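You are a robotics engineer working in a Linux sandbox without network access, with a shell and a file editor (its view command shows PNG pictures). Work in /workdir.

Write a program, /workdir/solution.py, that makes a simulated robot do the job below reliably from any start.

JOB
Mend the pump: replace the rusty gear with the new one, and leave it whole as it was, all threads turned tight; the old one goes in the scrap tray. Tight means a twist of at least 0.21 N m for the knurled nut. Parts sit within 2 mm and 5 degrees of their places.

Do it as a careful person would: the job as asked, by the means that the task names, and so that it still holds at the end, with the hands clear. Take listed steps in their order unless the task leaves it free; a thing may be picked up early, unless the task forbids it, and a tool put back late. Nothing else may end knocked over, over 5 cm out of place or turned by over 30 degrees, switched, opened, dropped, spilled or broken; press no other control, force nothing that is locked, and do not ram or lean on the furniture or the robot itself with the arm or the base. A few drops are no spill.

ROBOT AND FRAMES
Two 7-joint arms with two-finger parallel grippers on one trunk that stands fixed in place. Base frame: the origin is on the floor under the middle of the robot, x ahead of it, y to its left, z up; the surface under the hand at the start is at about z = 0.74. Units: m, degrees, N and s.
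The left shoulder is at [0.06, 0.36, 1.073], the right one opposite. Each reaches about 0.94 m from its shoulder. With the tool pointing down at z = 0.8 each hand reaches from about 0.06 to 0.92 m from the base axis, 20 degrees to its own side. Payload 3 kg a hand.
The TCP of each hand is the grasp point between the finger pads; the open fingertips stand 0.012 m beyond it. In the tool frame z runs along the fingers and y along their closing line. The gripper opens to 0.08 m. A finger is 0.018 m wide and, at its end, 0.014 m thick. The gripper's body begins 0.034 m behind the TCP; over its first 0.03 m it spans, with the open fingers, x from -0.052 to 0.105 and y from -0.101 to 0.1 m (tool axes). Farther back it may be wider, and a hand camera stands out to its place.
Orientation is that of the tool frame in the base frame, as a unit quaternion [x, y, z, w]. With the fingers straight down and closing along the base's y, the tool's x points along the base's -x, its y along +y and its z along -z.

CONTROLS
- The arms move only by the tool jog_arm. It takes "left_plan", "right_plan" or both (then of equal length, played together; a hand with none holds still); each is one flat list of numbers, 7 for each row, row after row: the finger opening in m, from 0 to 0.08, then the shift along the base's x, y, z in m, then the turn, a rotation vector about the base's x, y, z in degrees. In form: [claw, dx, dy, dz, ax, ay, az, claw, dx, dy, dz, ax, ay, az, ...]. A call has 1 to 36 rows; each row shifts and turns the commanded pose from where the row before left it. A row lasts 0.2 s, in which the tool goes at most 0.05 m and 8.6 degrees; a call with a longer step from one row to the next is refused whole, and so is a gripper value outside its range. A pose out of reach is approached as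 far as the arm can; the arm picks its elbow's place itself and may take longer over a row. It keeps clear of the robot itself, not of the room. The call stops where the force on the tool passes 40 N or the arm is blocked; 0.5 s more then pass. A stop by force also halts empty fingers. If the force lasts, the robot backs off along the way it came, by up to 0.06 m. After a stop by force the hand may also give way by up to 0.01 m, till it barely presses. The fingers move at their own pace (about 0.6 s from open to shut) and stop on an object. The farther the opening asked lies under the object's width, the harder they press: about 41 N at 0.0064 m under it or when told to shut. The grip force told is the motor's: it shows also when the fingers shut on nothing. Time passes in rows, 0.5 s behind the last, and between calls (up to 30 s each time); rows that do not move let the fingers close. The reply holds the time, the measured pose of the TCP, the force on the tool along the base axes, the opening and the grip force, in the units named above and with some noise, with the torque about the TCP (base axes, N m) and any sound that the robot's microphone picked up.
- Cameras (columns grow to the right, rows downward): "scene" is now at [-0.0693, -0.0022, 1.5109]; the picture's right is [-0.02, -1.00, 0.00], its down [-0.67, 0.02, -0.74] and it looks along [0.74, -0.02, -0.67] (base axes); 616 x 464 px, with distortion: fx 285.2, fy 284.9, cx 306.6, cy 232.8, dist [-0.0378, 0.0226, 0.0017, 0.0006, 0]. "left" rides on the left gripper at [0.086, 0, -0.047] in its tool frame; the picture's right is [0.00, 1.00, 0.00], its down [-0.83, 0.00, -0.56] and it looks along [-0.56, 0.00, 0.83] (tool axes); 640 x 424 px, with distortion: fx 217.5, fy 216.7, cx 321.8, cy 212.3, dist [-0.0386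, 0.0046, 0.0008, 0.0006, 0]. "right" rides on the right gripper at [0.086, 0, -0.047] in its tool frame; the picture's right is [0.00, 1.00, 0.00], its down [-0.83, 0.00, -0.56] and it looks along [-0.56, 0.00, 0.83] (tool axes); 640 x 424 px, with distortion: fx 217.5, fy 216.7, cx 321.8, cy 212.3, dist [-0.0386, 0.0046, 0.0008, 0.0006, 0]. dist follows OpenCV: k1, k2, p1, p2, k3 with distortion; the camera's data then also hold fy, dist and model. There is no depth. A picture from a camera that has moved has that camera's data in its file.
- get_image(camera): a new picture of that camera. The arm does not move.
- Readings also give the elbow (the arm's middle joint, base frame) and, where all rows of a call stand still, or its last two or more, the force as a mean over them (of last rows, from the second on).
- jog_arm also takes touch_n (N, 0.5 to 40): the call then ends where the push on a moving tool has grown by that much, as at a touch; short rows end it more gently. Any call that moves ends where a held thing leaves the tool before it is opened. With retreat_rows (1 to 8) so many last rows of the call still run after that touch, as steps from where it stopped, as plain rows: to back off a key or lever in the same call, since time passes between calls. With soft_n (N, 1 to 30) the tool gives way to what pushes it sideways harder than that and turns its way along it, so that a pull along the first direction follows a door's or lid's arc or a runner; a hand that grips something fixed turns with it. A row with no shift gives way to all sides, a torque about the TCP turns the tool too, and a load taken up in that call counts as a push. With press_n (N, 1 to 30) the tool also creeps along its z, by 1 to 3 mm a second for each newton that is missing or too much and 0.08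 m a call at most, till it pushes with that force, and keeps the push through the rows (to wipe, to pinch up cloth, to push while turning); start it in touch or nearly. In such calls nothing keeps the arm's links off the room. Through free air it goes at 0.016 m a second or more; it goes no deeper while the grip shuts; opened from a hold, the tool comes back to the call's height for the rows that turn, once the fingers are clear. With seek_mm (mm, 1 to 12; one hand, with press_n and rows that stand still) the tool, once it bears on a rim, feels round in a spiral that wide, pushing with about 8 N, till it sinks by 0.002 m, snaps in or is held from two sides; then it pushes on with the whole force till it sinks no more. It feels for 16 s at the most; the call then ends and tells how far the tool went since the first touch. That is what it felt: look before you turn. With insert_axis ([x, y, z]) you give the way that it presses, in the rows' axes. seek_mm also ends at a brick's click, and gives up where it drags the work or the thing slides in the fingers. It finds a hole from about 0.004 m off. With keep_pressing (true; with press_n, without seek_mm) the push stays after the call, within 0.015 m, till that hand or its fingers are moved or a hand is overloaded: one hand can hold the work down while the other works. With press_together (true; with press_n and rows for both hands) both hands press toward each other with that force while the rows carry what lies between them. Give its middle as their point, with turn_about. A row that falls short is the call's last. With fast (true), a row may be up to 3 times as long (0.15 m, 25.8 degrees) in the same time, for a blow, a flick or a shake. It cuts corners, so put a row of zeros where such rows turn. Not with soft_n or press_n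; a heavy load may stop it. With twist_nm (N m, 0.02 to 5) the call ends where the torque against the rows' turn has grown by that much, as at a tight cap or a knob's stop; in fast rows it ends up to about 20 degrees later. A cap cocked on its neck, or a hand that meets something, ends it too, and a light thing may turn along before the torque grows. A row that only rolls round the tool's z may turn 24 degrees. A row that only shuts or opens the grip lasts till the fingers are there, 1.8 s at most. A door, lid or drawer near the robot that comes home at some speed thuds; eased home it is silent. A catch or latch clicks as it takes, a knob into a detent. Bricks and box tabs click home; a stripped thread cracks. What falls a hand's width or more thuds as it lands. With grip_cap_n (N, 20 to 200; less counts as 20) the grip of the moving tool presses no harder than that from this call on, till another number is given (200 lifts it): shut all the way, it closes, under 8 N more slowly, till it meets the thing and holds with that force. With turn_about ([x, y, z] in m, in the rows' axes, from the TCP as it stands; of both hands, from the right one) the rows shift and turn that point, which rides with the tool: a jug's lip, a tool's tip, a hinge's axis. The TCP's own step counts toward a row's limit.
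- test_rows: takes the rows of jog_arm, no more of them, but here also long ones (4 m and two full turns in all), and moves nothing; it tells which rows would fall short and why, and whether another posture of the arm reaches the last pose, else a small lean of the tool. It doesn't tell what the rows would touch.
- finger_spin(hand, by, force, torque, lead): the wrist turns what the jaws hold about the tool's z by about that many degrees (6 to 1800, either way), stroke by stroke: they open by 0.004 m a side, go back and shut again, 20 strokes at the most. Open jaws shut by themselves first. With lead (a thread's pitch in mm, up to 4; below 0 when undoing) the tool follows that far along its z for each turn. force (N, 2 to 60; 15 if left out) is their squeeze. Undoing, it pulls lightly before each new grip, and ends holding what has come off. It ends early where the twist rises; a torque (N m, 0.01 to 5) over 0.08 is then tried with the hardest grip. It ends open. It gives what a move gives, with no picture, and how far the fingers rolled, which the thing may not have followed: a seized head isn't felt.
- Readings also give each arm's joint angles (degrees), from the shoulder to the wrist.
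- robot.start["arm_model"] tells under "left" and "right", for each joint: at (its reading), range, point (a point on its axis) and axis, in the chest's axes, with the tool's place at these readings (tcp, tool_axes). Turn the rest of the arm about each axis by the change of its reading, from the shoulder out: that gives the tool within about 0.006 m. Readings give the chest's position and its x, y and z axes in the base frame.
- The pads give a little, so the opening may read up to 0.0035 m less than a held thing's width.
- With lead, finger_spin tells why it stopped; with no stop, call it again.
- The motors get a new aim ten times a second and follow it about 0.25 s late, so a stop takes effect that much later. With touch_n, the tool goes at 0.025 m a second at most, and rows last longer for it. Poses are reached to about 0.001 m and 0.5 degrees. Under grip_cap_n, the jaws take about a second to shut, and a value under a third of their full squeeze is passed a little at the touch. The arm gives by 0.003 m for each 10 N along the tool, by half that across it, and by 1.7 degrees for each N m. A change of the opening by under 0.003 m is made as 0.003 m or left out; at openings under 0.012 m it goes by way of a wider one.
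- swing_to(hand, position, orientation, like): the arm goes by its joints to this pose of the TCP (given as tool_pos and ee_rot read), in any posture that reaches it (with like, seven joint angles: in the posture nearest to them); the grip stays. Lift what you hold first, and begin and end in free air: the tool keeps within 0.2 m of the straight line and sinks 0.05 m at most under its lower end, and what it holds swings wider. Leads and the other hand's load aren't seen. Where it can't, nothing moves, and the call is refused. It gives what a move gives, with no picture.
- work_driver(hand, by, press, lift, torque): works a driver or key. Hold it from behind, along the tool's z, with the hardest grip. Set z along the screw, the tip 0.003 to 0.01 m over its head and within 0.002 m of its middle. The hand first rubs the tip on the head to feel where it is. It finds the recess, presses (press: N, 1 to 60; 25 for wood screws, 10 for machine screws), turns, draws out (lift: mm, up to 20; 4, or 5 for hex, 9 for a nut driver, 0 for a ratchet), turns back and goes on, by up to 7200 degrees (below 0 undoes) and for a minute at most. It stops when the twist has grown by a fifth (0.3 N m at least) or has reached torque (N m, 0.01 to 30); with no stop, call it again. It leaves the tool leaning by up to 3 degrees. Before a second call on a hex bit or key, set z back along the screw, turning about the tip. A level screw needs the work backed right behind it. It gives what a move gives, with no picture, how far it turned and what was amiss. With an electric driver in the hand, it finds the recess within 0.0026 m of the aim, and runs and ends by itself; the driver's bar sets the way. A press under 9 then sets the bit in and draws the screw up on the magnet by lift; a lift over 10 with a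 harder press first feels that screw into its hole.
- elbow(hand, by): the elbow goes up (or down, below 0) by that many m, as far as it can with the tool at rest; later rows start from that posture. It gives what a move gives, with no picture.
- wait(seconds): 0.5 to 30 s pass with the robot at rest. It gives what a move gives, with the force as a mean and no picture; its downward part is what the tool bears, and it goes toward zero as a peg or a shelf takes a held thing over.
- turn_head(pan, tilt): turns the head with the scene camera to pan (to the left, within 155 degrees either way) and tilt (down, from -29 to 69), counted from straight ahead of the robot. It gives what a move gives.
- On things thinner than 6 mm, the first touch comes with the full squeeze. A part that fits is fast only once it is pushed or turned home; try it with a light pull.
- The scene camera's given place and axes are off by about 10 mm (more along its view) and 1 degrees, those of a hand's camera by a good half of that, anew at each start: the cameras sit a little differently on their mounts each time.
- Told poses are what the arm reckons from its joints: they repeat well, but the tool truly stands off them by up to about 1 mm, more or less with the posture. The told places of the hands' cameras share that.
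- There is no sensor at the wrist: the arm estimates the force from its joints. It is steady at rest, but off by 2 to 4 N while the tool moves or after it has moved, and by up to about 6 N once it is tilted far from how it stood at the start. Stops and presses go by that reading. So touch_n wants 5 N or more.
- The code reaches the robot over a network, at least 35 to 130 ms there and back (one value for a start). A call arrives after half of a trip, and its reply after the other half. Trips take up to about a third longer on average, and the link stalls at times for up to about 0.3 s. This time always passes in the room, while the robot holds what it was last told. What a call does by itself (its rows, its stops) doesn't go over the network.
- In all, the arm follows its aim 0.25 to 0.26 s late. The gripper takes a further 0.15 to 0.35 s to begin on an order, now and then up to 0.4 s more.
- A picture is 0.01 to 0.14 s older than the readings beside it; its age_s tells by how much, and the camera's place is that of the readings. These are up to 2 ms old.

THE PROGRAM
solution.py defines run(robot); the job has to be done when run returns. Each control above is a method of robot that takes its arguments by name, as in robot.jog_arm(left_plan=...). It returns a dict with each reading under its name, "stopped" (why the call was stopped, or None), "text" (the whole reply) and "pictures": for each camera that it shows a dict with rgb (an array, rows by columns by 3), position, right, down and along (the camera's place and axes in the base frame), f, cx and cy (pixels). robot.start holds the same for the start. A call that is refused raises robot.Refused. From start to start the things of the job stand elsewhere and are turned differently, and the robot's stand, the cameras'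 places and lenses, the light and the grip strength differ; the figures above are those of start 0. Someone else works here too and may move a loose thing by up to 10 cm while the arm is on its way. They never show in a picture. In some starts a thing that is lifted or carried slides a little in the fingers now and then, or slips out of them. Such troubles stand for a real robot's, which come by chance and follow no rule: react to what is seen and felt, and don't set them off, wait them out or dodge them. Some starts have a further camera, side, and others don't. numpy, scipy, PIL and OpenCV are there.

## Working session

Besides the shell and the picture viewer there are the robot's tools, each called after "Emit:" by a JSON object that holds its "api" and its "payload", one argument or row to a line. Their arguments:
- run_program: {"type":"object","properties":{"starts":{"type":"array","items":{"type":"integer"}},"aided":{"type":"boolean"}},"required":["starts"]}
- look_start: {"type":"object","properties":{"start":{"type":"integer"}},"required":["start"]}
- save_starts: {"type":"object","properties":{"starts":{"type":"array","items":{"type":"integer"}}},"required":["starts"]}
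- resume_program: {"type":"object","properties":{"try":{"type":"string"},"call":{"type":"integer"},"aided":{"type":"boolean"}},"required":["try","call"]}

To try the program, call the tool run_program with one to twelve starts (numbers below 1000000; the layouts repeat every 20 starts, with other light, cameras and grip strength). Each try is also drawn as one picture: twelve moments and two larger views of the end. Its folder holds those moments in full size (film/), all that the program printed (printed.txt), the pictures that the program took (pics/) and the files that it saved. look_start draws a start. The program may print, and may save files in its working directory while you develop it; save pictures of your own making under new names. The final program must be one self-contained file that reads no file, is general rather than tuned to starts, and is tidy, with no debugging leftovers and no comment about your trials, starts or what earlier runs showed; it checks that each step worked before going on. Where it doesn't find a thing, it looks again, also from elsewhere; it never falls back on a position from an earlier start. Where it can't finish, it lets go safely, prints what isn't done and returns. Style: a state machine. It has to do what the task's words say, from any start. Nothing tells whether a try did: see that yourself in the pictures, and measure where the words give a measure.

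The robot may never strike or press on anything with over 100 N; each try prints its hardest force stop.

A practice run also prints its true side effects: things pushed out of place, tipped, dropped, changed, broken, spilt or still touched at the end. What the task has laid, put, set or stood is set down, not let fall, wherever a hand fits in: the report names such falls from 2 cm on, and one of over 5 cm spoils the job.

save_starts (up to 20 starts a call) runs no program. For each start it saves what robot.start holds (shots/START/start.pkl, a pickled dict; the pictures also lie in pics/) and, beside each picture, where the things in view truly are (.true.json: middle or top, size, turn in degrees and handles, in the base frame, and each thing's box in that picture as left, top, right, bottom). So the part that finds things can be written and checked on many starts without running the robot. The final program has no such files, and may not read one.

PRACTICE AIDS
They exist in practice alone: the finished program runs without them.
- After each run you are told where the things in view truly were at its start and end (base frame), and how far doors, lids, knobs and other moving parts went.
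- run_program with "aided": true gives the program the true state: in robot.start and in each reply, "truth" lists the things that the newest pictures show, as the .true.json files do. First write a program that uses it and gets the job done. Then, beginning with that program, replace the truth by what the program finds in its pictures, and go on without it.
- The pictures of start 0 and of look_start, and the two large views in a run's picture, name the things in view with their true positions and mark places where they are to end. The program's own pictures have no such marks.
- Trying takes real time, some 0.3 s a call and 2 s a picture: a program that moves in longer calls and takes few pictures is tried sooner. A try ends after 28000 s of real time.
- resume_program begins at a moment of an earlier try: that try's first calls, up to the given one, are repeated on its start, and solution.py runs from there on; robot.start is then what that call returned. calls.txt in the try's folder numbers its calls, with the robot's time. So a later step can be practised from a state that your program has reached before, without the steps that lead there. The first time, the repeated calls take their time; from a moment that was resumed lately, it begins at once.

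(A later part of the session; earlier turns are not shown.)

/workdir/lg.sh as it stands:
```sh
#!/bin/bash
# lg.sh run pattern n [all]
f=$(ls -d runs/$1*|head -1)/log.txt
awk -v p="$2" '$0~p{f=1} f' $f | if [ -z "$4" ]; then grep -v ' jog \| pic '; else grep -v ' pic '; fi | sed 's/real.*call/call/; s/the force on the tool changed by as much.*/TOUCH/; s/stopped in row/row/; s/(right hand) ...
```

```bash
cd /workdir && cat src/g_bench.py
```

```text
# ----------------------------------------------------------------------------
# What is known of the bench, and what can be done there
# ----------------------------------------------------------------------------

TABLE_Z = 0.74              # about; the pump's foot tells it exactly
USUAL, SURE, DOUBTFUL, LIKELY, HINT = 0.56, 0.5, 0.38, 0.3, 0.2     # degrees of likeness
MARGIN = 0.015              # the room that a travelling hand keeps


def pump_near(views, poses, reach):
    """The whole pump's likeliest pose near one of these."""
    found = best_fits(views, PUMP, poses, reach, [0.01, 0.01, 0.002, 0.01, 0.01, 4], count=3)
    return max(found, key=lambda pose: agreement(views, PUMP, pose))


def spot_pump(view):
    """The whole pump's pose from one view, or None."""
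    cells = cells_round(view.on_level(view.centre, TABLE_Z + 0.05), 0.6)
    for point in spots([view], [view.hue_within(*TEAL)], cells, 0.09)[:4]:
        poses = [shift(*at_height(point, TABLE_Z)) @ turn(z=yaw) for yaw in range(0, 360, 5)]
        pump = pump_near([view], poses, 0.04)
        if agreement([view], PUMP, pump) > LIKELY:
            return pump
    return None


def calibrate(views, pump):
    """Fits a camera's mount and the pump's pose to views from several sides. Returns that pose."""
    mount, start = views[0].mount, views[0].mount.pose
    spread = np.array([0.003] * 3 + [0.7] * 3 + [0.005] * 3 + [2])

    def moved(x):
        mount.pose = nudged(start, x)
        return nudged(pump, np.r_[x[6:9], 0, 0, x[9]])

    def corners(poses):
        return np.ravel([view.pixels(carry(pose, PUMP.corners[::8])) for view, pose in zip(views, poses)])

    def scene(x):
        pose = moved(x)
        return [(view, PUMP, pose, view.hand) for view in views] + pads_in(views[0])

    guesses = [pump @ turn(z=a) for a in range(-4, 5, 2)]
    shown = corners([pump_near([view], guesses, 0.025) for view in views])
    rough = least_squares(lambda u: np.r_[(corners([moved(u * spread)] * len(views)) - shown) / 6, u],
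                          np.zeros(10), loss="soft_l1").x * spread
    found = moved(fit(scene, rough, spread, (5, 4, 3, 2, 1.5)))
    return max(found, found @ turn(z=180), key=lambda pose: agreement(
        views, SHAFT, pose @ shift(GEAR_X * MM, 0, GEAR_Z * MM), [(PUMP, pose)]))


def set_grey(view, pump):
    """Takes the table's hue in a camera from a ring round the pump."""
    ring = np.c_[np.r_[circle(0.13, corners=60), circle(0.15, corners=60)], np.zeros(120)]
    ring = carry(pump, ring)
    x, y = view.pixels(ring[view.sees(ring, [*view.hand, (PUMP, pump)])]).astype(int).T
    view.mount.grey = np.median(view.raw_hue[y, x], axis=0)


def nearest_views(views, point):
    """The three nearest views that have a point in sight."""
    views = [view for view in views if view.sees(point[None], view.hand)[0]]
    return sorted(views, key=lambda view: norm(view.camera[:3, 3] - point))[:3]


class Obstacles:
    """Points on everything that a hand has to keep off."""

    def __init__(self, solids, table):
        self.solid_points = np.concatenate([carry(T, shape.skin) for shape, T in solids])
        self.points, self.level = np.r_[self.solid_points, table.bank], table.z

    @cached_property
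    def plan_view(self):
        return cKDTree(self.solid_points[:, :2])

    def room_at(self, points):
        """How far each of the points is from the solids, seen from above."""
        return self.plan_view.query(points[:, :2])[0]

    def leave_room(self, parts, margin=0.0):
        if any(carry(T, shape.skin)[:, 2].min() < self.level + margin for shape, T, _ in parts):
            return False
        for shape, T, widened in parts:
            near = self.points[norm(self.points - T[:3, 3], axis=1) < shape.radius + 2 * (margin + widened)]
            if len(near) and shape.distances(carry(inverse(T), near), widened).min() < margin:
                return False
        return True


class Bench:
    """The pump, its parts and the things round it. A new bench has the pump whole."""

    def __init__(self, pump):
        def seat(x, z):
            return pump @ shift(x * MM, 0, z * MM)

        self.pump, self.table = pump, TableMap(pump[:3, 3])
        self.drive = seat(GEAR_X, GEAR_Z) @ turn(z=180)
        self.rusty = Gear("rusty gear", RUST, seat(-GEAR_X, GEAR_Z) @ turn(z=180))
        self.new = Gear("new gear", STEEL, self.rusty.seat)
        self.new.pose = None
        self.plate = Flange("wear plate", PLATE, BRASS, 180, seat(0, PLATE_Z), 13.6, (0,))
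        self.cover = Flange("cover", COVER, TEAL, 360, seat(0, COVER_Z), 15.5, (0, 180))
        self.nuts = [Nut("far nut", seat(-STUD_X, NUT_Z)), Nut("shaft-side nut", seat(STUD_X, NUT_Z))]
        self.tray, self.block = Box("tray", TRAY, 110, RED, 180), Box("block", BLOCK, 65, WOOD, 180)
        self.parts = [self.rusty, self.new, self.plate, self.cover, *self.nuts]
        self.things = [*self.parts, self.tray, self.block]
        # Parked in a row in front of the pump, no part has to be carried over another.
        for part, y in zip((self.plate, self.cover, *self.nuts), (0.09, -0.09, -0.23, -0.3)):
            part.berth = pump[:3, 3] + (-0.145, y, 0)

    def solids(self, without=None):
        return [(CASING, self.pump), (SHAFT, self.drive)] + [
            (thing.shape, thing.pose) for thing in self.things
            if thing is not without and thing.pose is not None]

    def obstacles(self, without=None):
        return Obstacles(self.solids(without), self.table)

    def is_scrapped(self, pose):
        """Whether a gear at this pose is in the tray."""
        return self.tray.pose is not None and bool(
            (abs(carry(inverse(self.tray.pose) @ pose, GEAR.middle)) < (0.068, 0.053, 0.04)).all())

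    def is_in_the_way(self, part):
        """Whether a part is on the pump, or leans against it."""
        skin = carry(inverse(self.pump) @ part.pose, part.shape.skin)
        return bool((BODY.distances(skin[skin[:, 2] > 0.045] * (1, 1, 0) + 0.03 * UP) < 0.025).any())

    def is_done(self, part):
        if part is self.rusty:
            return self.is_scrapped(part.pose)
        return part.seated and (part not in self.nuts or part.tight)

    # Finding things

    def levels(self, without):
        """The solids that something may lie on, each with the height at which it would lie."""
        for shape, T in [(BODY, self.pump), (BASE, self.pump), *self.solids(without)[2:]]:
            heights = carry(T, shape.skin)[:, 2]
            if shape not in (GEAR, NUT):
                yield shape, T, heights.min() + 4 * MM if shape is TRAY else np.quantile(heights, 0.75)

    def leads(self, thing, views):
        """Points on the table, or on what stands there, at which something like the thing shows."""
        cells, solids = self.table.cells.copy(), self.solids(thing)
        for shape, T, top in sorted(self.levels(thing), key=lambda level: level[2]):
            cells[self.table.footprints([(shape, T)]), 2] = top
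        cells += thing.shape.middle[2] * UP
        alike = solids[:2] if thing.look in (STEEL, TEAL) else []
        alike += [(other.shape, other.pose) for other in self.things
                  if other is not thing and other.pose is not None and thing.resembles(other)]
        found = spots(views, [thing.mask(view) for view in views], cells, thing.size, alike, solids)
        obstacles = self.obstacles(thing)
        return [p for p in found if self.table.room_at(circle(thing.size, *p[:2])).max() > 0.01
                or obstacles.room_at(p[None])[0] < thing.size]

    def levels_at(self, point, without):
        """A point on each of the levels that a thing may lie on near this point, the nearest first."""
        tops = [(self.table.z, 0.0)] + [(top, norm((carry(T, shape.skin) - point)[:, :2], axis=1).min())
                                        for shape, T, top in self.levels(without)]
        tops = sorted((gap > 5 * MM, -z) for z, gap in tops if gap < 0.025)
        return [at_height(point, -z) for _, z in tops[:3]]

    def guesses(self, thing, views, point):
        """Sets of poses that a thing near this point may have, and how far they may be off."""
        if thing.pose is not None and norm((thing.middle - point)[:2]) < 0.02:
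            yield thing.spun(thing.pose), 0.008
        if thing.seat is not None and norm((thing.seat[:3, 3] - point)[:2]) < 0.03:
            yield thing.perches(), 0.004
        points = self.levels_at(point, thing)
        for level in points:
            yield thing.rest_poses(level), 0.015 + thing.size / 3
        yield from thing.tumbled(views, points, self.pump)

    def is_possible(self, thing, pose):
        """Whether a thing can be at a pose: not sunk in the table or the pump, nor where its twin is."""
        if isinstance(thing, Round):
            if thing.shape.distances(carry(inverse(pose) @ self.drive, SHAFT.skin)).min() < -3 * MM:
                return False
        skin = carry(inverse(self.pump) @ pose, thing.shape.skin)
        in_pocket = (np.hypot(skin[:, 0] + GEAR_X * MM, skin[:, 1]) < 0.028) & (skin[:, 2] > 0.015)
        return (skin[:, 2].min() > -3 * MM and (in_pocket | (BODY.distances(skin) > -6 * MM)).all()
                and not any(shape is thing.shape and distance(T, pose) < 0.012
                            for shape, T in self.solids(thing)))

    def identify(self, thing, views, point):
        """The likeliest pose of a thing near a point in the views, with its likeness."""
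        blockers, best, found = self.solids(thing), 0, None
        for poses, reach in self.guesses(thing, views, point):
            to_beat = best * 1.15
            for pose in thing.fits(views, poses, reach, blockers):
                likeness = thing.likeness(views, pose, blockers)
                if likeness > max(best, to_beat) and self.is_possible(thing, pose):
                    best, found = likeness, pose
            if best > SURE:
                break
        return found, best

    def note(self, thing, pose):
        """Takes note of a thing's pose; if that is all but flat on the table, as exactly so."""
        if thing.pose is not None and thing.period == 180 and twist_between(pose, thing.pose) > 90:
            pose = pose @ turn(z=180)
        if tilt_of(pose) < 2.5 and abs(pose[2, 3] - self.table.z) < 2 * MM:
            foot = at_height(carry(pose, thing.shape.middle), self.table.z)
            pose = thing.lying(foot, bearing(pose[:3, 0]))
        thing.pose = pose

    def confirm(self, thing, view):
        """Checks in one view that a thing is still where it was found, and refines its place."""
        blockers = self.solids(thing)
        pose = thing.checked(view, blockers)
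        there = thing.likeness([view], pose, blockers) > LIKELY
        if there:
            thing.pose = pose
        return there

    def in_fingers(self, thing, view, grip):
        """The pose of a held thing in a view, and its likeness. It may have slid or swung."""
        blockers, axes = self.solids(thing), view.tool[:3, (0, 2)].T

        def fitted(grips, reach, spread):
            found = search([view], thing.shape, [view.tool @ grip for grip in grips], reach, axes, blockers)
            poses = [refined([view], thing.shape, pose, spread, blockers, view.tool)
                     for _, pose in found[:4]]
            return max(((thing.likeness([view], pose, blockers), pose) for pose in poses), key=first)

        as_taken = fitted([grip], 0.002, SNUGLY)[0]
        slides = [shift(x * MM, 0, z * MM) for x in range(-10, 11, 5) for z in range(-3, 19, 3)]
        spins = thing.spun(grip)
        likeness, pose = fitted([slide @ spin for slide in slides for spin in spins], 0.004, SLID)
        if max(as_taken, likeness) < SURE:
            swings = [turn(y=way * angle) @ grip for angle in (3, 8, 15, 22, 30) for way in (1, -1)]
            rival, swung = fitted([slide @ swing for slide in slides for swing in swings], 0.004, SWUNG)
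            # One view cannot tell a slight swing from a slight slide.
            if rival > likeness + 0.05 and norm((swung - pose)[:3, 2]) * thing.shape.radius > 4 * MM:
                likeness, pose = rival, swung
        return (pose, likeness) if likeness > as_taken + 0.08 else (view.tool @ grip, as_taken)

    def error_in(self, view):
        """How far the tool truly stood off its pose in a view, by where the casing shows."""
        if norm((view.tool - self.pump)[:2, 3]) < 0.11 and distance(view.camera, self.pump) < 0.26:
            blockers = self.solids()[1:]
            shown = refined([view], CASING, self.pump, [MM] * 3 + [0.01] * 3, blockers)
            length = Trace(view, CASING, shown, [*view.hand, *blockers]).weights.sum()
            if length > 450 and agreement([view], CASING, shown, blockers) > DOUBTFUL:
                return (self.pump - shown)[:3, 3]
        return np.zeros(3)

    def read_teeth(self, view, blockers):
        """Turns the new gear's seat so that its teeth go between the drive gear's."""
        blockers = [(CASING, self.pump), *blockers]
        drive = best_fits([view], DRIVE_GEAR, self.new.spun(self.drive), 0.0015,
                          [0.001, 0.001, 1e-5, 0.01, 0.01, 5], blockers)[0]
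        if agreement([view], DRIVE_GEAR, drive, blockers) > LIKELY:
            turned = wrapped(bearing(drive[:3, 0]) - bearing(self.drive[:3, 0]), TOOTH)
            self.drive, self.new.seat = self.drive @ turn(z=turned), self.new.seat @ turn(z=-turned)

    def viewpoint(self, hand, point, earlier, lowest, without):
        """A tool pose from which the camera sees a point well, from a side that is new."""
        inward = at_height(hand.shoulder - point, 0)
        options = []
        for back in (0, 0.04, 0.08, 0.13, 0.2):
            for height in lowest + np.array([0, 0.03, 0.07, 0.12, 0.2]):
                position = point + back * inward / norm(inward) + height * UP
                for yaw in hand.yaws(position, 25):
                    tool = stance(position, yaw)
                    camera = tool @ hand.mount.pose
                    ray = point - camera[:3, 3]
                    apart = min([40] + [angle_between(ray, point - v.camera[:3, 3]) for v in earlier])
                    aside = max(angle_between(ray, camera[:3, 2]) - 20, 0)
                    roll = abs(yaw - hand.yaw_of(hand.aim))
                    options.append((300 * norm(ray) + aside - apart + roll / 25, tool, camera[:3, 3]))
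        obstacles = self.obstacles()
        solids = [(shape, T) for shape, T in self.solids(without)
                  if shape.distances(carry(inverse(T), point[None]))[0] > 0]
        for _, tool, eye in sorted(options, key=first):
            if hand.fits(tool, OPEN, obstacles, MARGIN):
                if not any(shape.hides(carry(inverse(T), point[None]), carry(inverse(T), eye))[0]
                           for shape, T in solids):
                    return tool
        return None

    # Places and grasps

    def are_free(self, points, obstacles, radius=0.0):
        """Which of the points have bare table and no solid round them."""
        return ((self.table.room_at(points) > radius + 0.02)
                & (obstacles.room_at(points) > radius + 0.04))

    def parking(self, thing, hands, near=None):
        """Free points on the table within reach of the hands, near a point or the thing's berth."""
        points = self.table.cells[::3, ::3].reshape(-1, 3)
        for hand in hands:
            points = points[abs(norm((points - hand.shoulder)[:, :2], axis=1) - 0.54) < 0.19]
        points = points[self.are_free(points, self.obstacles(thing), thing.size / 2)]
        if thing is not self.new and self.new.pose is not None:
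            points = points[norm(points - self.new.middle, axis=1) > thing.shape.radius + 0.09]
        best, chosen = next(point for point in (near, thing.berth, thing.middle) if point is not None), []
        for point in points[np.argsort(norm(points - best, axis=1))]:
            if len(chosen) < 14 and all(norm(point - other) > 0.035 for other in chosen):
                chosen.append(point)
        return chosen

    def drag_for(self, thing, hands):
        """A hand, its tool pose on top of a thing, and the shift by which it can draw that clear."""
        obstacles, skin = self.obstacles(thing), carry(thing.pose, thing.shape.skin)
        top = at_height(thing.middle, skin[norm((skin - thing.middle)[:, :2], axis=1) < 0.015, 2].max())
        least_room = min(obstacles.room_at(skin).min() - MM, 5 * MM)
        tools = []
        for lean in (0, 12, 24, 36):
            for hand in hands:
                outward = at_height(top - hand.shoulder, 0)
                axis = np.cross(outward, UP)[:2] / norm(outward)
                tools += [(hand, stance(top, yaw, lean * axis) @ shift(z=-FINGERTIP))
                          for yaw in hand.yaws(top, 15)]
        ways = np.c_[np.concatenate([circle(length) for length in (0.035, 0.06, 0.09)]), np.zeros(84)]
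        ways = ways[self.table.room_at(top + ways) > 0.01]
        span = np.min([norm((top + ways - hand.shoulder)[:, :2], axis=1) for hand in hands], axis=0)
        ease = np.minimum(obstacles.room_at(top + ways), 0.12) - 1.5 * np.maximum(abs(span - 0.55), 0.15)
        for way in ways[np.argsort(-ease)]:
            steps = [shift(*share * way) for share in np.linspace(0, 1, 9)]
            if all(obstacles.room_at(carry(step, skin)).min() >= least_room
                   and obstacles.leave_room([(thing.shape, step @ thing.pose, 0)], -4 * MM)
                   for step in steps):
                for hand, tool in tools:
                    if all(hand.fits(step @ tool, 0.0, obstacles) for step in steps):
                        return hand, tool, way
        raise Trouble(f"no hand can take or draw the {thing.name} as it lies")

    def in_tray(self, reserve=False):
        """Points on the tray's floor, from the middle out; those in reserve lie nearest to its walls."""
        offsets = [(0, 0), (30, 0), (30, 18)] + ([(40, 0), (38, 24)] if reserve else [])
        return [carry(self.tray.pose, np.array([x, y, 4]) * MM)
                for along, across in offsets for x in {along, -along} for y in {across, -across}]
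```

```bash
cd /workdir && cat src/h_worker.py
```

```text
# ----------------------------------------------------------------------------
# The two hands at the bench: one works, the other waits aside
# ----------------------------------------------------------------------------

HIGH = TABLE_Z + 0.32       # a hand at this height passes over everything
SAG = 5 * MM                # more room under a load, which may slide down in the fingers
# Where a hand looks for the pump from: ahead, to its own side, and its yaw.
OVERVIEWS = ((0.45, 0.3, 0), (0.55, 0.1, 0), (0.55, 0.4, 0), (0.6, 0.2, 90), (0.6, 0.2, -90))


class Worker:
    """Travels and looks. `hands` has the hand that is nearer to the pump first."""

    def __init__(self, robot):
        self.hands = [Hand(robot, name) for name in ("right", "left")]
        self.hand = self.hands[0]
        self.bench, self.measured, self.surveyed = None, False, False

    def above(self, tool, obstacles=None, gap=None):
        """The lowest pose over this one at which the hand, with its load, has room to travel."""
        hand = self.hand
        obstacles = obstacles or self.bench.obstacles(hand.load)
        gap = gap or (hand.claw if hand.load is None else hand.gap)

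        def has_room(pose):
            load = [] if hand.load is None else [(hand.load.shape, shift(z=-SAG) @ pose @ hand.grip, 0)]
            return obstacles.leave_room(hand.parts(pose, gap) + load, MARGIN)

        if has_room(tool):
            return tool
        low, high = tool[2, 3], max(tool[2, 3], HIGH)
        while high - low > 2 * MM:
            z = (low + high) / 2
            low, high = (low, z) if has_room(level_with(tool, z)) else (z, high)
        return level_with(tool, high)

    def travel(self, target):
        """Takes the hand to a pose, over what is in the way. A load is carried low and slowly."""
        hand, obstacles = self.hand, self.bench.obstacles(self.hand.load)
        step = 0.03 if hand.load is None else 0.018
        if hand.load is None and hand.is_wound_up:
            self.stand_aside(hand)
        way = [hand.aim, *hand.way(hand.aim, target, step)]
        if hand.load is not None:
            way[1:-1] = [level_with(pose, obstacles.level) for pose in way[1:-1]]
        heights = np.array([self.above(pose, obstacles)[2, 3] for pose in way])
        rows = np.arange(len(way))
        heights = (heights - step * np.maximum(abs(rows - rows[:, None]) - 1, 0)).max(1)
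        way = [level_with(pose, z) for pose, z in zip(way, heights)]
        hand.go_along([*hand.way(hand.aim, way[0], step), *way, *hand.way(way[-1], target, step), target])

    def look(self):
        """A view from where the working hand is. It sets the hand right by the pump, if that shows."""
        hand, view = self.hand, self.hand.look()
        if hand.load is not None:
            hand.load.pose = view.tool @ hand.grip
        if self.measured:
            hand.correct(self.bench.error_in(view), [view])
        return view

    def stand_aside(self, hand):
        """Takes an empty hand up and out to its own side, and unwinds the arm there."""
        aside = at_height(hand.shoulder + (0.33, math.copysign(0.2, hand.shoulder[1]), 0), HIGH)
        start, tool = hand.aim, stance(aside, 0)
        if distance(start, tool) > 0.01:
            inward = 0.12 * (aside - start[:3, 3]) / distance(start, tool)
            hand.move(shift(z=0.08) @ start, raised_to(shift(*inward) @ start, HIGH), tool)
        if hand.is_wound_up or distance(hand.pose, tool) > 0.01:
            hand.unwind(tool)

    def take_over(self, hand):
        for other in self.hands:
            if other is not hand or other.is_wound_up:
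                self.stand_aside(other)
        self.hand = hand

    def look_at(self, point, count, lowest=0.09, without=None, earlier=()):
        """Views of a point from new sides; fewer, if there is no room for them."""
        self.hand.claw, views = OPEN, []
        for _ in range(count):
            tool = self.bench.viewpoint(self.hand, point, [*earlier, *views], lowest, without)
            if tool is not None:
                with suppress(OutOfReach):
                    self.travel(tool)
                views.append(self.look())
        return [view for view in views if view.sees(point[None])[0]]

    def study(self, point, lowest, without, earlier=()):
        """Two views of a point, by the other hand if the point is far from this one."""
        def span(hand):
            return norm((point - hand.shoulder)[:2])

        nearer = min(self.hands, key=span)
        if span(self.hand) > min(0.82, span(nearer) + 0.25):
            self.take_over(nearer)
        return self.look_at(point, 2, lowest, without, earlier)

    def first_views(self):
        """Views from where the hands stand, and then from high up all over the table."""
        views = [hand.look() for hand in self.hands]
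        for view in views:
            mount_by_pads(view)
            view.mount.grey = np.median(view.raw_hue, axis=(0, 1))
        yield from views
        for hand in self.hands:
            self.take_over(hand)
            for x, y, yaw in OVERVIEWS:
                position = x, math.copysign(y, hand.shoulder[1]), HIGH
                hand.go(raised_to(hand.aim, HIGH), stance(position, yaw))
                yield hand.look()

    def measure(self):
        """Measures the pump, both cameras and the table. Returns the views that it took."""
        pumps, views, self.measured = {}, {}, False
        for hand in reversed(self.hands):
            self.take_over(hand)
            pump = self.bench.pump
            own_side = pump[:3, 3] + (0, math.copysign(0.14, hand.shoulder[1]), 0)
            wide = self.look_at(own_side, 1, HIGH - TABLE_Z - 0.02)
            close = self.look_at(pump[:3, 3] + 0.115 * UP, 3, 0.05)
            if len(close) == 3:
                pump = calibrate(close, pump)
            clarity = hand.mount.clarity * agreement(close, PUMP, pump) / USUAL
            if len(close) < 3 or clarity < 0.55:
                raise Trouble("the pump does not show from close by")
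            set_grey(close[0], pump)
            pumps[hand], views[hand], hand.mount.clarity = pump, wide + close, min(clarity, 1.0)
        self.bench, self.measured = Bench(pumps[self.hand]), True
        for hand in self.hands:
            hand.correct((self.bench.pump - pumps[hand])[:3, 3], views[hand])
        return sum(views.values(), [])

    def lookouts(self):
        """Points from over which the whole table can be searched."""
        middle = self.bench.pump[:3, 3]
        return [middle + (x, y, 0.02) for y in (-0.14, 0.14, -0.38, 0.38) for x in (-0.12, 0.12)]

    def follow_lead(self, thing, point):
        """Looks for a thing near a point, and once more if in doubt. Returns if found, and the views."""
        bench = self.bench
        views = self.study(point, 0.08, thing)
        pose, likeness = bench.identify(thing, views, point) if views else (None, 0)
        if HINT < likeness < SURE:
            point = carry(pose, thing.shape.middle)
            views += self.study(point, 0.08, thing, views)
            pose, likeness = bench.identify(thing, views, point)
        # Rust hardly stands out from the tray's red.
        in_tray = thing is bench.rusty and likeness > HINT / 2 and bench.is_scrapped(pose)
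        found = likeness > DOUBTFUL or in_tray
        if found:
            bench.note(thing, pose)
            for view in views:
                bench.table.add(view, bench.solids())
        return found, views

    def find(self, thing, leads):
        """Finds a thing by the leads and what shows near them, all over the table, or on the pump."""
        bench, lookouts, visited = self.bench, self.lookouts(), []
        on_top = [carry(bench.pump, np.array([x, 0, 0.07])) for x in (-0.02, 0.03, -0.06) if self.surveyed]
        while leads or lookouts or on_top:
            if lookouts and not leads:
                point = lookouts.pop(0)
                views = self.study(point, 0.16, thing)
            else:
                point = (leads or on_top).pop(0)
                found, views = self.follow_lead(thing, point)
                if found:
                    return
                visited.append(point)
            if views and len(visited) < 12:
                shown = bench.leads(thing, views)
                for reach in (0.1, 0.25):
                    fresh = [p for p in shown if norm((p - point)[:2]) < reach
                             and all(norm((p - q)[:2]) > 0.015 for q in visited + leads)]
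                    leads += fresh[:1]
        raise Trouble(f"the {thing.name} is not to be found")

    def look_at_load(self):
        """Measures how the load sits in the fingers now. Returns the view, and whether it shows."""
        hand, thing = self.hand, self.hand.load
        view = self.look()
        pose, likeness = self.bench.in_fingers(thing, view, hand.grip)
        if likeness > LIKELY:
            hand.grip, thing.pose = inverse(view.tool) @ pose, pose
        return view, likeness > LIKELY
```

```bash
cd /workdir && cat src/i_job.py
```

```text
# ----------------------------------------------------------------------------
# The job, as a state machine
# ----------------------------------------------------------------------------

MOST_TROUBLES, MOST_ERRANDS = 18, 32     # a search in vain counts as four troubles
PRESS = 4 * MM              # how far the arm, which is springy, is sent into what it draws along
LAG = 0.022                 # how far a hand goes on before it tells that its load has slipped out
SNUG, FIRM = 0.25, 0.5      # twists (N m) that end the running down and the tightening of a nut
# How a part is moved aside, try after try: along the tool's x and y (mm), and a gear's turn.
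NUDGES = ((0, 0, 0), (0, 0, 0), (0.8, 0, 5), (-0.8, 0, -5), (0, 0.7, 10), (0, -0.7, -10),
          (1.6, 0, 0), (-1.6, 0, 0))


class State(Enum):
    FIND_PUMP = auto()
    SURVEY = auto()
    CHOOSE = auto()
    LOCATE = auto()
    PLAN = auto()
    DRAG = auto()
    GRASP = auto()
    UNSCREW = auto()
    LIFT = auto()
    CARRY = auto()
    LOWER = auto()
    SCREW = auto()
    TIGHTEN = auto()
    RELEASE = auto()
    RECOVER = auto()
    PUT_DOWN = auto()
    CLEAR = auto()
    END = auto()


class Goal(Enum):
    SEAT = "its seat"
    TRAY = "the tray"
    TABLE = "the table"


class Job(Worker):
    """Each state is the method of its name, which returns the next state.

    An errand takes one part to one goal: CHOOSE, LOCATE, PLAN, GRASP, (UNSCREW,) LIFT, CARRY,
    LOWER, (SCREW, TIGHTEN,) RELEASE, LOCATE. Trouble in any state leads to RECOVER.
    """

    def __init__(self, robot):
        super().__init__(robot)
        self.refusal = robot.Refused
        self.troubles = self.errands = self.misses = 0
        self.seen = set()               # the things that were found since anything was touched
        self.part = self.goal = self.grasp_used = self.target = None
        self.points, self.tilt = [], 0  # where and how the part may be set down
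        self.blocked = []               # the tool poses that the fingers could not get to
        self.giving_up_load = False

    def run(self):
        state = State.FIND_PUMP
        while state is not State.END:
            try:
                state = getattr(self, state.name.lower())()
            except (Trouble, ValueError, self.refusal) as trouble:
                print(f"Trouble in {state.name}: {trouble}")
                self.troubles += 4 if state is State.LOCATE else 1
                if state is State.CLEAR:
                    state = State.END
                else:
                    state = State.CLEAR if self.troubles > MOST_TROUBLES + 2 else State.RECOVER
        self.report()

    def report(self):
        if not self.surveyed:
            print("Not done: the pump could not be measured, and nothing was touched.")
            return
        undone = [part.name for part in self.bench.parts if not self.bench.is_done(part)]
        if undone:
            print("Not done: not in place, or not tight:", ", ".join(undone))
        else:
            print("Done: the new gear is in, the pump is whole and tight, the rusty gear is in the tray.")

    # Getting to know the bench

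    def find_pump(self):
        for view in self.first_views():
            pump = spot_pump(view)
            if pump is not None:
                self.hands.sort(
                    key=lambda hand: norm(pump[:3, 3] - hand.shoulder) + 0.04 * (hand.name == "left"))
                self.bench = Bench(pump)
                set_grey(view, pump)
                self.bench.table.add(view, self.bench.solids())
                return State.SURVEY
        return State.CLEAR

    def survey(self):
        views, bench = self.measure(), self.bench
        for view in views:
            bench.table.add(view, bench.solids())
        for thing in (bench.tray, bench.block):
            for point in bench.leads(thing, views)[:3]:
                pose, likeness = bench.identify(thing, nearest_views(views, point), point)
                if likeness > LIKELY:
                    bench.note(thing, pose)
                    break
        bench.table = TableMap(bench.pump[:3, 3])
        for view in views:
            bench.table.add(view, bench.solids())
        self.find(bench.new, bench.leads(bench.new, views)[:3])
        self.surveyed = True
        return State.CHOOSE

    def choose(self):
        """Takes the first part that isn't where it belongs, or what has to come off before it."""
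        bench = self.bench
        undone = [part for part in bench.parts if not bench.is_done(part)]
        if not undone or self.errands >= MOST_ERRANDS:
            return State.CLEAR
        part = undone[0]
        covered = part not in bench.nuts and (part is not bench.rusty or bench.is_in_the_way(part))
        later = bench.parts[bench.parts.index(part) + 1:] if covered else []
        over = [other for other in later if bench.is_in_the_way(other)]
        if over:
            self.part, self.goal = over[-1], Goal.TABLE
        else:
            self.part, self.goal = part, Goal.TRAY if part is bench.rusty else Goal.SEAT
        return State.LOCATE if self.unseen() else State.PLAN

    def unseen(self):
        """What the errand needs and has not been seen since anything was touched."""
        needed = [self.bench.tray, self.part] if self.goal is Goal.TRAY else [self.part]
        return [thing for thing in needed if thing not in self.seen]

    def locate(self):
        for thing in self.unseen():
            self.find(thing, [] if thing.pose is None else [thing.middle])
            self.seen.add(thing)
        return State.CHOOSE

    # Planning an errand

    def choices(self, grip):
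        """The sets of poses that the part may be taken to with a grip, the best set first."""
        part = self.part
        if self.goal is Goal.SEAT:
            return [part.alike(part.entry)] if part.may_enter(grip) else []
        poses = [pose for pose in part.set_poses(self.tilt, grip)
                 if norm(lean_of(pose @ inverse(grip))) < MOST_LEAN]
        return ([shift(*point) @ pose for pose in poses] for point in self.points)

    def landing(self, hand, tool, grip, obstacles):
        """The pose to take the part to from a tool pose, or None."""
        part, parking = self.part, self.goal is Goal.TABLE

        def drawback(pose):
            if parking and self.tilt:
                # A part that is left lying points the way from which it is best set upright.
                return abs(wrapped(bearing(pose[:3, 2]) - self.hands[0].mid_yaw(pose[:3, 3])))
            yaw = hand.yaw_of(pose @ inverse(grip))
            screwing = self.goal is Goal.SEAT and part in self.bench.nuts
            return -yaw if screwing else abs(yaw - hand.yaw_of(tool))

        for poses in self.choices(grip):
            for pose in sorted(poses, key=drawback):
                if hand.fits(pose @ inverse(grip), self.grasp_used.opening, obstacles):
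                    if not parking or self.bench.are_free(carry(pose, part.shape.skin), obstacles).all():
                        return pose
        return None

    def stages(self, obstacles):
        """The goal, and then ways to bring the part into a better position on the table."""
        bench, part = self.bench, self.part
        tilt_now = tilt_of(part.pose)
        tilts = sorted(tilt for tilt in part.rests + part.steps if tilt < tilt_now + 15)
        if self.goal is Goal.SEAT:
            yield Goal.SEAT, [], 0
        if self.goal is Goal.TRAY:
            yield from ((Goal.TRAY, bench.in_tray(), tilt) for tilt in tilts)
        points = [] if self.goal is Goal.TABLE else bench.parking(part, self.hands)
        points = points or bench.parking(part, self.hands[:1])
        for tilt in tilts:
            if tilt:
                points = sorted(points, key=lambda point: -min(obstacles.room_at(point[None])[0], 0.12))
            if tilt > tilt_now - 10:
                points = [point for point in points if norm((point - part.middle)[:2]) > 0.05]
            yield Goal.TABLE, points, tilt

    def plan(self):
        """Finds a hand and a grasp that take the part to its goal, or a stage nearer to it."""
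        part = self.part
        before, after, grasps = self.bench.obstacles(), self.bench.obstacles(part), {}
        for hand in self.hands:
            def cost(grasp):
                roll = hand.yaw_of(part.pose @ grasp.tool) - hand.yaw_of(hand.aim)
                return grasp.drawback + abs(roll) / 20

            grasps[hand] = [grasp for grasp in sorted(part.grasps(), key=cost)
                            if not self.is_blocked(part.pose @ grasp.tool)
                            and hand.fits(part.pose @ grasp.tool, grasp.opening, before)]
        self.errands += 1
        for self.goal, self.points, self.tilt in list(self.stages(after)):
            for hand in self.hands:
                for self.grasp_used in grasps[hand]:
                    if self.will_do(hand, after):
                        print(f"The {hand.name} hand takes the {part.name} to {self.goal.value}.")
                        return State.GRASP
        return State.DRAG

    def is_blocked(self, tool):
        """Whether the fingers met something when they last came down in about these places."""
        return any(distance(tool, other) < 8 * MM and abs(tool[:3, 1] @ other[:3, 1]) > 0.93
                   for other in self.blocked)

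    def will_do(self, hand, obstacles):
        pick = self.part.pose @ self.grasp_used.tool
        landing = self.landing(hand, pick, inverse(self.grasp_used.tool), obstacles)
        if landing is None:
            return False
        self.take_over(hand)
        return hand.can_pass(pick, landing @ self.grasp_used.tool)

    def drag(self):
        """Draws a part that cannot be taken as it lies toward free table, under the fingertips."""
        hand, tool, way = self.bench.drag_for(self.part, self.hands)
        print(f"The {hand.name} hand draws the {self.part.name} clear.")
        self.grasp_used = Grasp(inverse(self.part.pose) @ tool, width=0, slack=0, drawback=0)
        self.take_over(hand)
        self.travel(self.above(tool))
        self.seen.clear()
        hand.set_fingers(0.0)
        if hand.move(shift(z=-8 * MM) @ tool, step=0.003, touch_n=6):
            raise Trouble(f"the fingertips do not meet the {self.part.name}")
        pressing = shift(z=-PRESS) @ hand.pose
        hand.move(pressing, step=0.001)
        hand.move(shift(*way) @ pressing, step=0.003, touch_n=20)
        self.part.pose = shift(*at_height((hand.pose - pressing)[:3, 3], 0)) @ self.part.pose
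        self.blocked = []
        return State.RELEASE

    # Taking, carrying and putting

    def grasp(self):
        hand, part, grasp = self.hand, self.part, self.grasp_used
        hand.claw = grasp.opening
        self.travel(self.above(part.pose @ grasp.tool))
        self.seen.clear()
        if not self.bench.confirm(part, self.look()):
            print(f"The {part.name} is no longer where it was.")
            self.errands -= 0.5
            return State.LOCATE
        if part in self.bench.nuts and part.on_pump:
            part.pose = part.upright_on_stud()
        tool = part.pose @ grasp.tool
        hand.go(raised_to(tool, hand.aim[2, 3]))
        if not hand.move(tool, step=0.004, touch_n=8) and distance(hand.pose, tool) > 2.5 * MM:
            self.blocked.append(tool)
            raise Trouble(f"the fingers met something on the way to the {part.name}")
        self.blocked = []
        hand.go(tool)
        hand.settle()
        self.close_on_part()
        if part in self.bench.nuts and part.on_pump:
            return State.SCREW if self.goal is Goal.SEAT and not part.jammed else State.UNSCREW
        miss = (inverse(hand.pose) @ tool)[:3, 3]
        hand.load, hand.grip = part, shift(x=miss[0], z=miss[2]) @ inverse(grasp.tool)
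        return State.LIFT

    def close_on_part(self):
        self.hand.set_fingers(self.grasp_used.width - 0.5 * MM, 0.0)
        if not -4.5 * MM < self.hand.gap - self.grasp_used.width < 2.5 * MM:
            raise Trouble(f"the fingers shut to {self.hand.gap / MM:.1f} mm on the {self.part.name}")

    def check_hold(self):
        if self.hand.gap < self.grasp_used.width - 6 * MM:
            raise Trouble(f"the {self.part.name} slipped out of the fingers")

    def lift(self):
        self.misses = 0
        if self.goal is Goal.TRAY:
            self.points = self.bench.in_tray(reserve=True)
        self.hand.go(self.above(self.hand.aim), step=0.008)
        self.check_hold()
        return State.CARRY

    def tool_at_goal(self):
        """The tool pose in which the load gets to its goal, a little aside after a miss."""
        hand = self.hand
        self.target = self.landing(hand, hand.aim, hand.grip, self.bench.obstacles(self.part))
        if self.target is None:
            raise Trouble(f"the {self.part.name} cannot be put in {self.goal.value} as it is held")
        x, y, spin = NUDGES[self.misses]
        tool = self.target @ turn(z=spin * (self.part is self.bench.new)) @ inverse(hand.grip)
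        return level_with(tool @ shift(x * MM, y * MM), tool[2, 3])

    def carry(self):
        bench = self.bench
        over_rim = shift(z=0.026 if self.goal is Goal.TRAY else 0)
        self.travel(self.above(over_rim @ self.above(self.tool_at_goal())))
        self.check_hold()
        view, shows = self.look_at_load()
        if not shows:
            raise Trouble(f"the {self.part.name} does not show in the fingers")
        if self.goal is Goal.SEAT and self.part is bench.new:
            bench.read_teeth(view, [(GEAR, bench.new.pose)])
        if self.goal is Goal.TRAY and not bench.confirm(bench.tray, view):
            raise Trouble("the tray is no longer where it was")
        return State.LOWER

    def lower(self):
        """Lowers the load till it touches, and looks whether it is then where it should be."""
        hand, part = self.hand, self.part
        tool = self.tool_at_goal()
        self.travel(self.above(tool))
        if self.goal is Goal.SEAT:
            hand.settle()
        hand.move(shift(z=-2 * MM) @ tool, step=0.002, touch_n=6)
        if self.goal is Goal.SEAT and part not in self.bench.nuts:
            while (hand.pose - tool)[2, 3] > 1.5 * MM and hand.seek():
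                self.check_hold()
        self.check_hold()
        grip = hand.grip
        self.look_at_load()
        miss = (part.pose - self.target)[:3, 3]
        if self.goal is not Goal.SEAT:
            return State.RELEASE if miss[2] < 4 * MM else self.try_again(3)
        if distance(grip, hand.grip) > 5 * MM or norm(miss[:2]) > 3.5 * MM or miss[2] > 4 * MM:
            return self.try_again(len(NUDGES))
        if part in self.bench.nuts:
            part.pose = self.target
            return State.SCREW
        return State.RELEASE

    def try_again(self, tries):
        """Lifts a load that has not got to its place, for another try."""
        self.misses += 1
        if self.misses == tries:
            raise Trouble(f"the {self.part.name} does not get to {self.goal.value}")
        print(f"The {self.part.name} has not got to {self.goal.value}; trying again.")
        self.hand.go(self.above(self.hand.aim), step=0.008)
        return State.CARRY

    def release(self):
        hand = self.hand
        hand.let_go(self.grasp_used.opening)
        self.giving_up_load = False
        hand.go(self.above(hand.aim, gap=OPEN), step=0.015)
        hand.claw = OPEN
        return State.LOCATE

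    # The nuts

    def nut_grip(self, yaw):
        """The tool pose on the nut's head at a yaw."""
        return stance(self.part.pose[:3, 3] + self.grasp_used.tool[2, 3] * UP, yaw)

    def stroke_ends(self):
        """The least and the greatest yaw at which the fingers have room to open round the nut."""
        hand, obstacles = self.hand, self.bench.obstacles(self.part)
        head = self.part.seat[:3, 3] + self.grasp_used.tool[2, 3] * UP
        yaws = [yaw for yaw in hand.yaws(head, 5)
                if obstacles.leave_room(hand.parts(stance(head, yaw), self.grasp_used.opening))]
        if len(yaws) < 20:
            raise Trouble(f"there is no room to turn the {self.part.name}")
        return yaws[0], yaws[-1]

    def wind(self, yaw, swing, **stops):
        """Turns the gripped nut round its stud till the tool has a yaw, going along with the thread.

        Returns whether it got there without a stop.
        """
        hand, nut = self.hand, self.part
        start, stud = hand.yaw_of(hand.aim), shift(*nut.seat[:3, 3])

        def screwed(pose, by):
            rise = max(by / 360 * PITCH, min((nut.seat - nut.pose)[2, 3], 0))
            return stud @ shift(z=rise) @ turn(z=by) @ inverse(stud) @ pose

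        shares = [*eased(abs(yaw - start) / swing), 1]
        free = hand.follow([screwed(hand.aim, share * (yaw - start)) for share in shares], **stops)
        nut.pose = screwed(nut.pose, hand.yaw_of(hand.aim) - start)
        return free

    def regrip(self, yaw):
        """Takes the nut anew at a yaw; the open fingers go back above the drive shaft."""
        hand, over = self.hand, shift(z=14 * MM)
        hand.let_go(self.grasp_used.opening)
        hand.go(over @ self.nut_grip(hand.yaw_of(hand.aim)), over @ self.nut_grip(yaw), self.nut_grip(yaw),
                step=0.015, swing=22)
        hand.settle()
        self.close_on_part()

    def comes_off(self):
        """Pulls lightly at the gripped nut."""
        hand = self.hand
        start = hand.aim
        hand.move(shift(z=7 * MM) @ start, step=0.0015, touch_n=8)
        if hand.pose[2, 3] > start[2, 3] + 3.5 * MM:
            return True
        hand.move(start)
        return False

    def unscrew(self):
        hand, nut = self.hand, self.part
        least, greatest = self.stroke_ends()
        nut.tight = False
        for _ in range(14):
            if not self.wind(greatest, swing=22):
                raise Trouble(f"the {nut.name} does not turn")
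            if (nut.pose - nut.entry)[2, 3] > -1.5 * PITCH and self.comes_off():
                hand.load, hand.grip = nut, inverse(self.grasp_used.tool)
                nut.jammed = False
                return State.LIFT
            nut.pose = shift(z=min((nut.entry - nut.pose)[2, 3], 0)) @ nut.pose
            self.regrip(least)
        raise Trouble(f"the {nut.name} does not come off")

    def screw(self):
        """Runs the nut down, slowly over the first and the last turns, till it is snug."""
        nut = self.part
        least, greatest = self.stroke_ends()
        nut.pose, early_stops = nut.upright_on_stud(), 0
        for _ in range(14):
            if self.hand.load is None and (nut.pose - nut.seat)[2, 3] > 1.7 * PITCH:
                stopped = not self.wind(least, swing=22, twist_nm=FIRM)
            else:
                stopped = not self.wind(least, swing=7, twist_nm=SNUG)
            if self.hand.load is not None and self.comes_off():
                return self.try_again(len(NUDGES))
            self.regrip(greatest)
            if stopped and (nut.pose - nut.seat)[2, 3] < 1.5 * PITCH:
                return State.TIGHTEN
            early_stops += stopped
            if early_stops > 3:
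                break
        nut.jammed = True
        raise Trouble(f"the {nut.name} does not run down")

    def tighten(self):
        """Turns the nut firmly against its seat, till three times running it holds against a new grip.

        The twist is only estimated and drifts as the arm moves, so a stop counts only if it is prompt.
        """
        hand, greatest, held = self.hand, self.stroke_ends()[1], 0
        for _ in range(18):
            self.wind(greatest - 60, swing=2, twist_nm=FIRM)
            self.regrip(greatest)
            start = hand.yaw_of(hand.pose)
            self.wind(greatest - 20, swing=2, twist_nm=SNUG)
            held = held + 1 if start - hand.yaw_of(hand.pose) < 5 else 0
            if held == 3:
                self.part.tight = True
                return State.RELEASE
            self.regrip(greatest)
        raise Trouble(f"the {self.part.name} does not get tight")

    # When things go wrong, and at the end

    def recover(self):
        hand, bench = self.hand, self.bench
        self.seen.clear()
        hand.aim = hand.pose
        if hand.load is not None:
            self.part.pose = hand.pose @ hand.grip
            if hand.gap < self.grasp_used.width - 6 * MM:
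                # A slip is told late, so the part has come down some way back.
                back = at_height((hand.came_from - hand.pose)[:3, 3], 0)
                self.part.pose = shift(*back * LAG / max(norm(back), LAG)) @ self.part.pose
                hand.load, below = None, bench.levels_at(self.part.middle, self.part)[0]
                self.part.pose = level_with(self.part.pose, min(below[2], self.part.pose[2, 3]))
            elif self.giving_up_load or self.troubles >= MOST_TROUBLES:
                return State.PUT_DOWN
            else:
                points = bench.parking(self.part, [hand, self.hands[0]]) + bench.parking(self.part, [hand])
                self.points = [point for point in points if norm((point - self.part.middle)[:2]) > 0.04]
                self.giving_up_load, self.goal = True, Goal.TABLE
                self.tilt = min(self.part.rests, key=lambda tilt: abs(tilt - tilt_of(self.part.pose)))
                return State.LIFT
        if self.troubles >= MOST_TROUBLES:
            return State.CLEAR
        if not self.surveyed:
            return State.FIND_PUMP
        return State.RELEASE if hand.claw < OPEN else State.CHOOSE

    def put_down(self):
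        """Sets the load on a free spot by touch alone, or where it is if the hand cannot leave."""
        hand = self.hand
        try:
            for point in self.bench.parking(self.part, [hand])[:1]:
                self.travel(self.above(shift(*at_height(point - self.part.middle, 0)) @ hand.aim))
        except Trouble as trouble:
            print(f"Trouble in PUT_DOWN: {trouble}")
        hand.move(placed(hand.aim, at_height(hand.aim[:3, 3], self.bench.table.z)), step=0.003, touch_n=6)
        self.part.pose = hand.pose @ hand.grip
        return State.RELEASE

    def clear(self):
        if self.hand.claw == 0:
            self.hand.set_fingers(self.grasp_used.opening)
        self.take_over(None)
        return State.END


def run(robot):
    Job(robot).run()
```

```bash
cd /workdir && cat t_id.py t_show.py t_pics.py dev.py; python3 t_show.py 035_start127 cover | head -12; ./lg.sh 035_start127 'LOCATE cover' 14
```

```text
# t_id.py run thing n1,n2,.. [x,y,z mm]
from dev import *
np.set_printoptions(precision=1,suppress=True,linewidth=190)
r=sys.argv[1]; M=run_meta(r); ims=[]
for arg in sys.argv[3:]:
    ns,_,pt=arg.partition('@'); ns=[int(n) for n in ns.split(',')]
    V=[run_view(r,n,M) for n in ns]; b=run_bench(V[-1]); th=[t for t in b.things if sys.argv[2] in t.name][0]
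    if pt: pt=np.array([float(x) for x in pt.split(',')])*MM
    else:
        c=[x for x in IDS[r] if x[1]==ns]; pt=c[0][2] if c else b.leads(th,V)[0]
    t=time.time(); pose,l=b.identify(th,V,pt); print(ns,pt*1e3,round(l,2),pose is not None and (carry(pose,th.shape.middle)*1e3,round(tilt_of(pose),1)),round(time.time()-t,1),'s')
    for v in V[:2]:
        c=v.pixels(pt[None])[0]; im=overlay(v,[(th.shape,pose,[*v.hand,*b.solids(th)])] if pose is not None else [],scale=2,crop=False,rot=False)
        x0=int(np.clip(c[0]*2-320,0,640)); y0=int(np.clip(c[1]*2-240,0,848-480)); ims.append(cv2.rotate(im[y0:y0+480,x0:x0+640],cv2.ROTATE_180))
ims=[cv2.resize(i,(480,360),interpolation=cv2.INTER_AREA) for i in ims]
while len(ims)%4 and len(ims)>2: ims.append(0*ims[0])
cv2.imwrite('/tmp/v.png',np.vstack([np.hstack(ims[i:i+4]) for i in range(0,len(ims),4)]))
# t_show.py run after_call count
from dev import *
r=sys.argv[1]; M=run_meta(r); th=sys.argv[2]
ids=[x for x in IDS[r] if th in x[0]]
for x in ids: print(x[0],x[1],np.round(x[2]*1e3))
from dev import *
ims=[]
for a in sys.argv[1:]:
    r,ns=a.split(':')
    for n in ns.split(','):
        f=glob.glob(run_dir(r)+f'/pics/{int(n):03d}_*.png')[0]; ims.append(cv2.rotate(cv2.imread(f),cv2.ROTATE_180))
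while len(ims)%2: ims.append(0*ims[0])
cv2.imwrite('/tmp/v.png',np.vstack([np.hstack(ims[i:i+2]) for i in range(0,len(ims),2)]))
# development helpers (not part of the solution)
import json,glob,pickle,os,sys,time
_ns={}
for _f in sorted(glob.glob('/workdir/src/*.py')):
    exec(compile(open(_f).read(),_f,'exec'),globals())
class _S:
    def support(self):
        """For each point, 0 to 1: whether an edge has its crest there."""
        slope = self.profile(np.array([-2.0, -0.7, 0.0, 0.7, 2.0]))
        crest = slope[:, 1:4].max(1)
        share = crest / np.maximum(slope.max(1), 1e-6)
        return crest * crest / (crest * crest + 1) * share ** 2

Trace.support=_S.support
def load_pic(png):
    d=json.load(open(png[:-4]+'.json')); d['rgb']=cv2.imread(png)[:,:,::-1].copy(); return d
def tool_of(r,h):
    T=shift(*r[h+'_tool_pos']); T[:3,:3]=Rotation.from_quat(r[h+'_ee_rot']).as_matrix(); return T
def start_of(n): return pickle.load(open(f'/workdir/shots/{n}/start.pkl','rb'))
def told(n,h):
    s=start_of(n); return inverse(tool_of(s,h))@camera_pose(s['pictures'][h])
def overlay(view,items,scale=3,pad=25,crop=True,rot=True):
    im=cv2.resize(np.clip(view.rgb[:,:,::-1],0,255).astype(np.uint8),None,fx=scale,fy=scale,interpolation=cv2.INTER_CUBIC)
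    allp=[]
    for shape,pose,*bl in items:
        t=Trace(view,shape,pose,bl[0] if bl else ()); s=t.support()
        for p,v in zip(t.pixels,s):
            q=((p+0.5)*scale-0.5)
            cv2.circle(im,(int(round(q[0]*8)),int(round(q[1]*8))),8,(0,int(255*min(1,2*v)),255 if v<0.5 else 0) if v<0.5 else (255,0,255),-1,cv2.LINE_AA,3)
        allp.append(t.pixels)
    allp=np.concatenate(allp) if allp else np.zeros((0,2))
    if crop and len(allp):
        a=np.maximum(allp.min(0)-pad,0).astype(int)*scale;b=(allp.max(0)+pad).astype(int)*scale
        im=im[a[1]:b[1],a[0]:b[0]]
    return cv2.rotate(im,cv2.ROTATE_180) if rot else im
def run_dir(r): return sorted(glob.glob(f'/workdir/runs/{r}*'))[0]
def run_meta(r):
    """Looks by their picture's number."""
    m=pickle.load(open(run_dir(r)+'/meta.pkl','rb'))
    if True:
        nums=sorted(int(os.path.basename(f).split('_')[0]) for f in glob.glob(run_dir(r)+'/pics/*.png'))
        nums=[n for n in nums if n>2]
        ids=m.pop('identify',[]); to=dict(zip(sorted(m),nums))
        IDS[r]=[(a,[to[n] for n in ns],p,o) for a,ns,p,o in ids]
        m=dict(zip(nums,[m[k] for k in sorted(m)]))
    return m
IDS={}
def run_view(r,n,meta=None):
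    m=(meta or run_meta(r))[n]; mt=Mount(m['mtold']); mt.pose=m['mount']; mt.grey=m['grey']; mt.clarity=m.get('clarity',1)
    v=View(load_pic(f"{run_dir(r)}/pics/{n:03d}_{m['hand']}.png"),mt,m['told'][:3,3]+m.get('offset',0),m['gap']); v.meta=m; return v
def run_bench(v):
    b=Bench(v.meta['pump'])
    for t in b.things: t.pose=v.meta['things'][t.name]
    return b
cover [208, 210] [ 730. -100.  812.]
cover [213, 215] [ 731. -100.  806.]
cover [217, 219] [730. -99. 805.]
cover [221, 223] [730. -99. 805.]
cover [226, 228] [ 730. -100.  805.]
cover [230, 232] [ 730. -100.  805.]
cover [234, 236] [730. -99. 805.]
cover [238, 241] [730. -99. 805.]
cover [243, 245] [ 730. -100.  805.]
cover [247, 249] [730. -99. 805.]
cover [251, 253] [730. -99. 805.]
cover [255, 258] [ 730. -100.  806.]
 406.2 == LOCATE cover TABLE call 170
 414.0 anchor [-0.3 -0. 0.1]
 419.6 identify cover 0.57 near [729.9 -99.5 812.3] (731.1,-99.5,815.8) tilt 177.1 yaw -89.9 0.59@1 0.58@1 0.57@177 18.7s | truth-est [-0.5 -0.5 7.5] tilt 0 yaw -90.0 seat-miss [ 1.2 -0. 13.9]
 419.6 == CHOOSE cover TABLE call 174
 419.6 == PLAN cover TABLE call 174
 419.6 == DRAG cover TABLE call 174
 419.6 >> Trouble in DRAG: no hand can take or draw the cover as it lies
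 419.6 == RECOVER cover TABLE call 174
 419.6 == CHOOSE cover TABLE call 174
 419.6 == LOCATE cover TABLE call 174
 440.5 anchor [-0.6 0.2 0.2]
 446.1 anchor [ 0.4 -0. 0.4]
 446.1 identify cover 0.59 near [730.5 -99.5 805.5] (730.3,-99.4,815.7) tilt 178.3 yaw -90.0 0.59@178 0.1s | truth-est [-0. -0.6 7.6] tilt 0 yaw -90.0 seat-miss [ 0.4 0.1 13.8]
 446.1 == CHOOSE cover TABLE call 178
```

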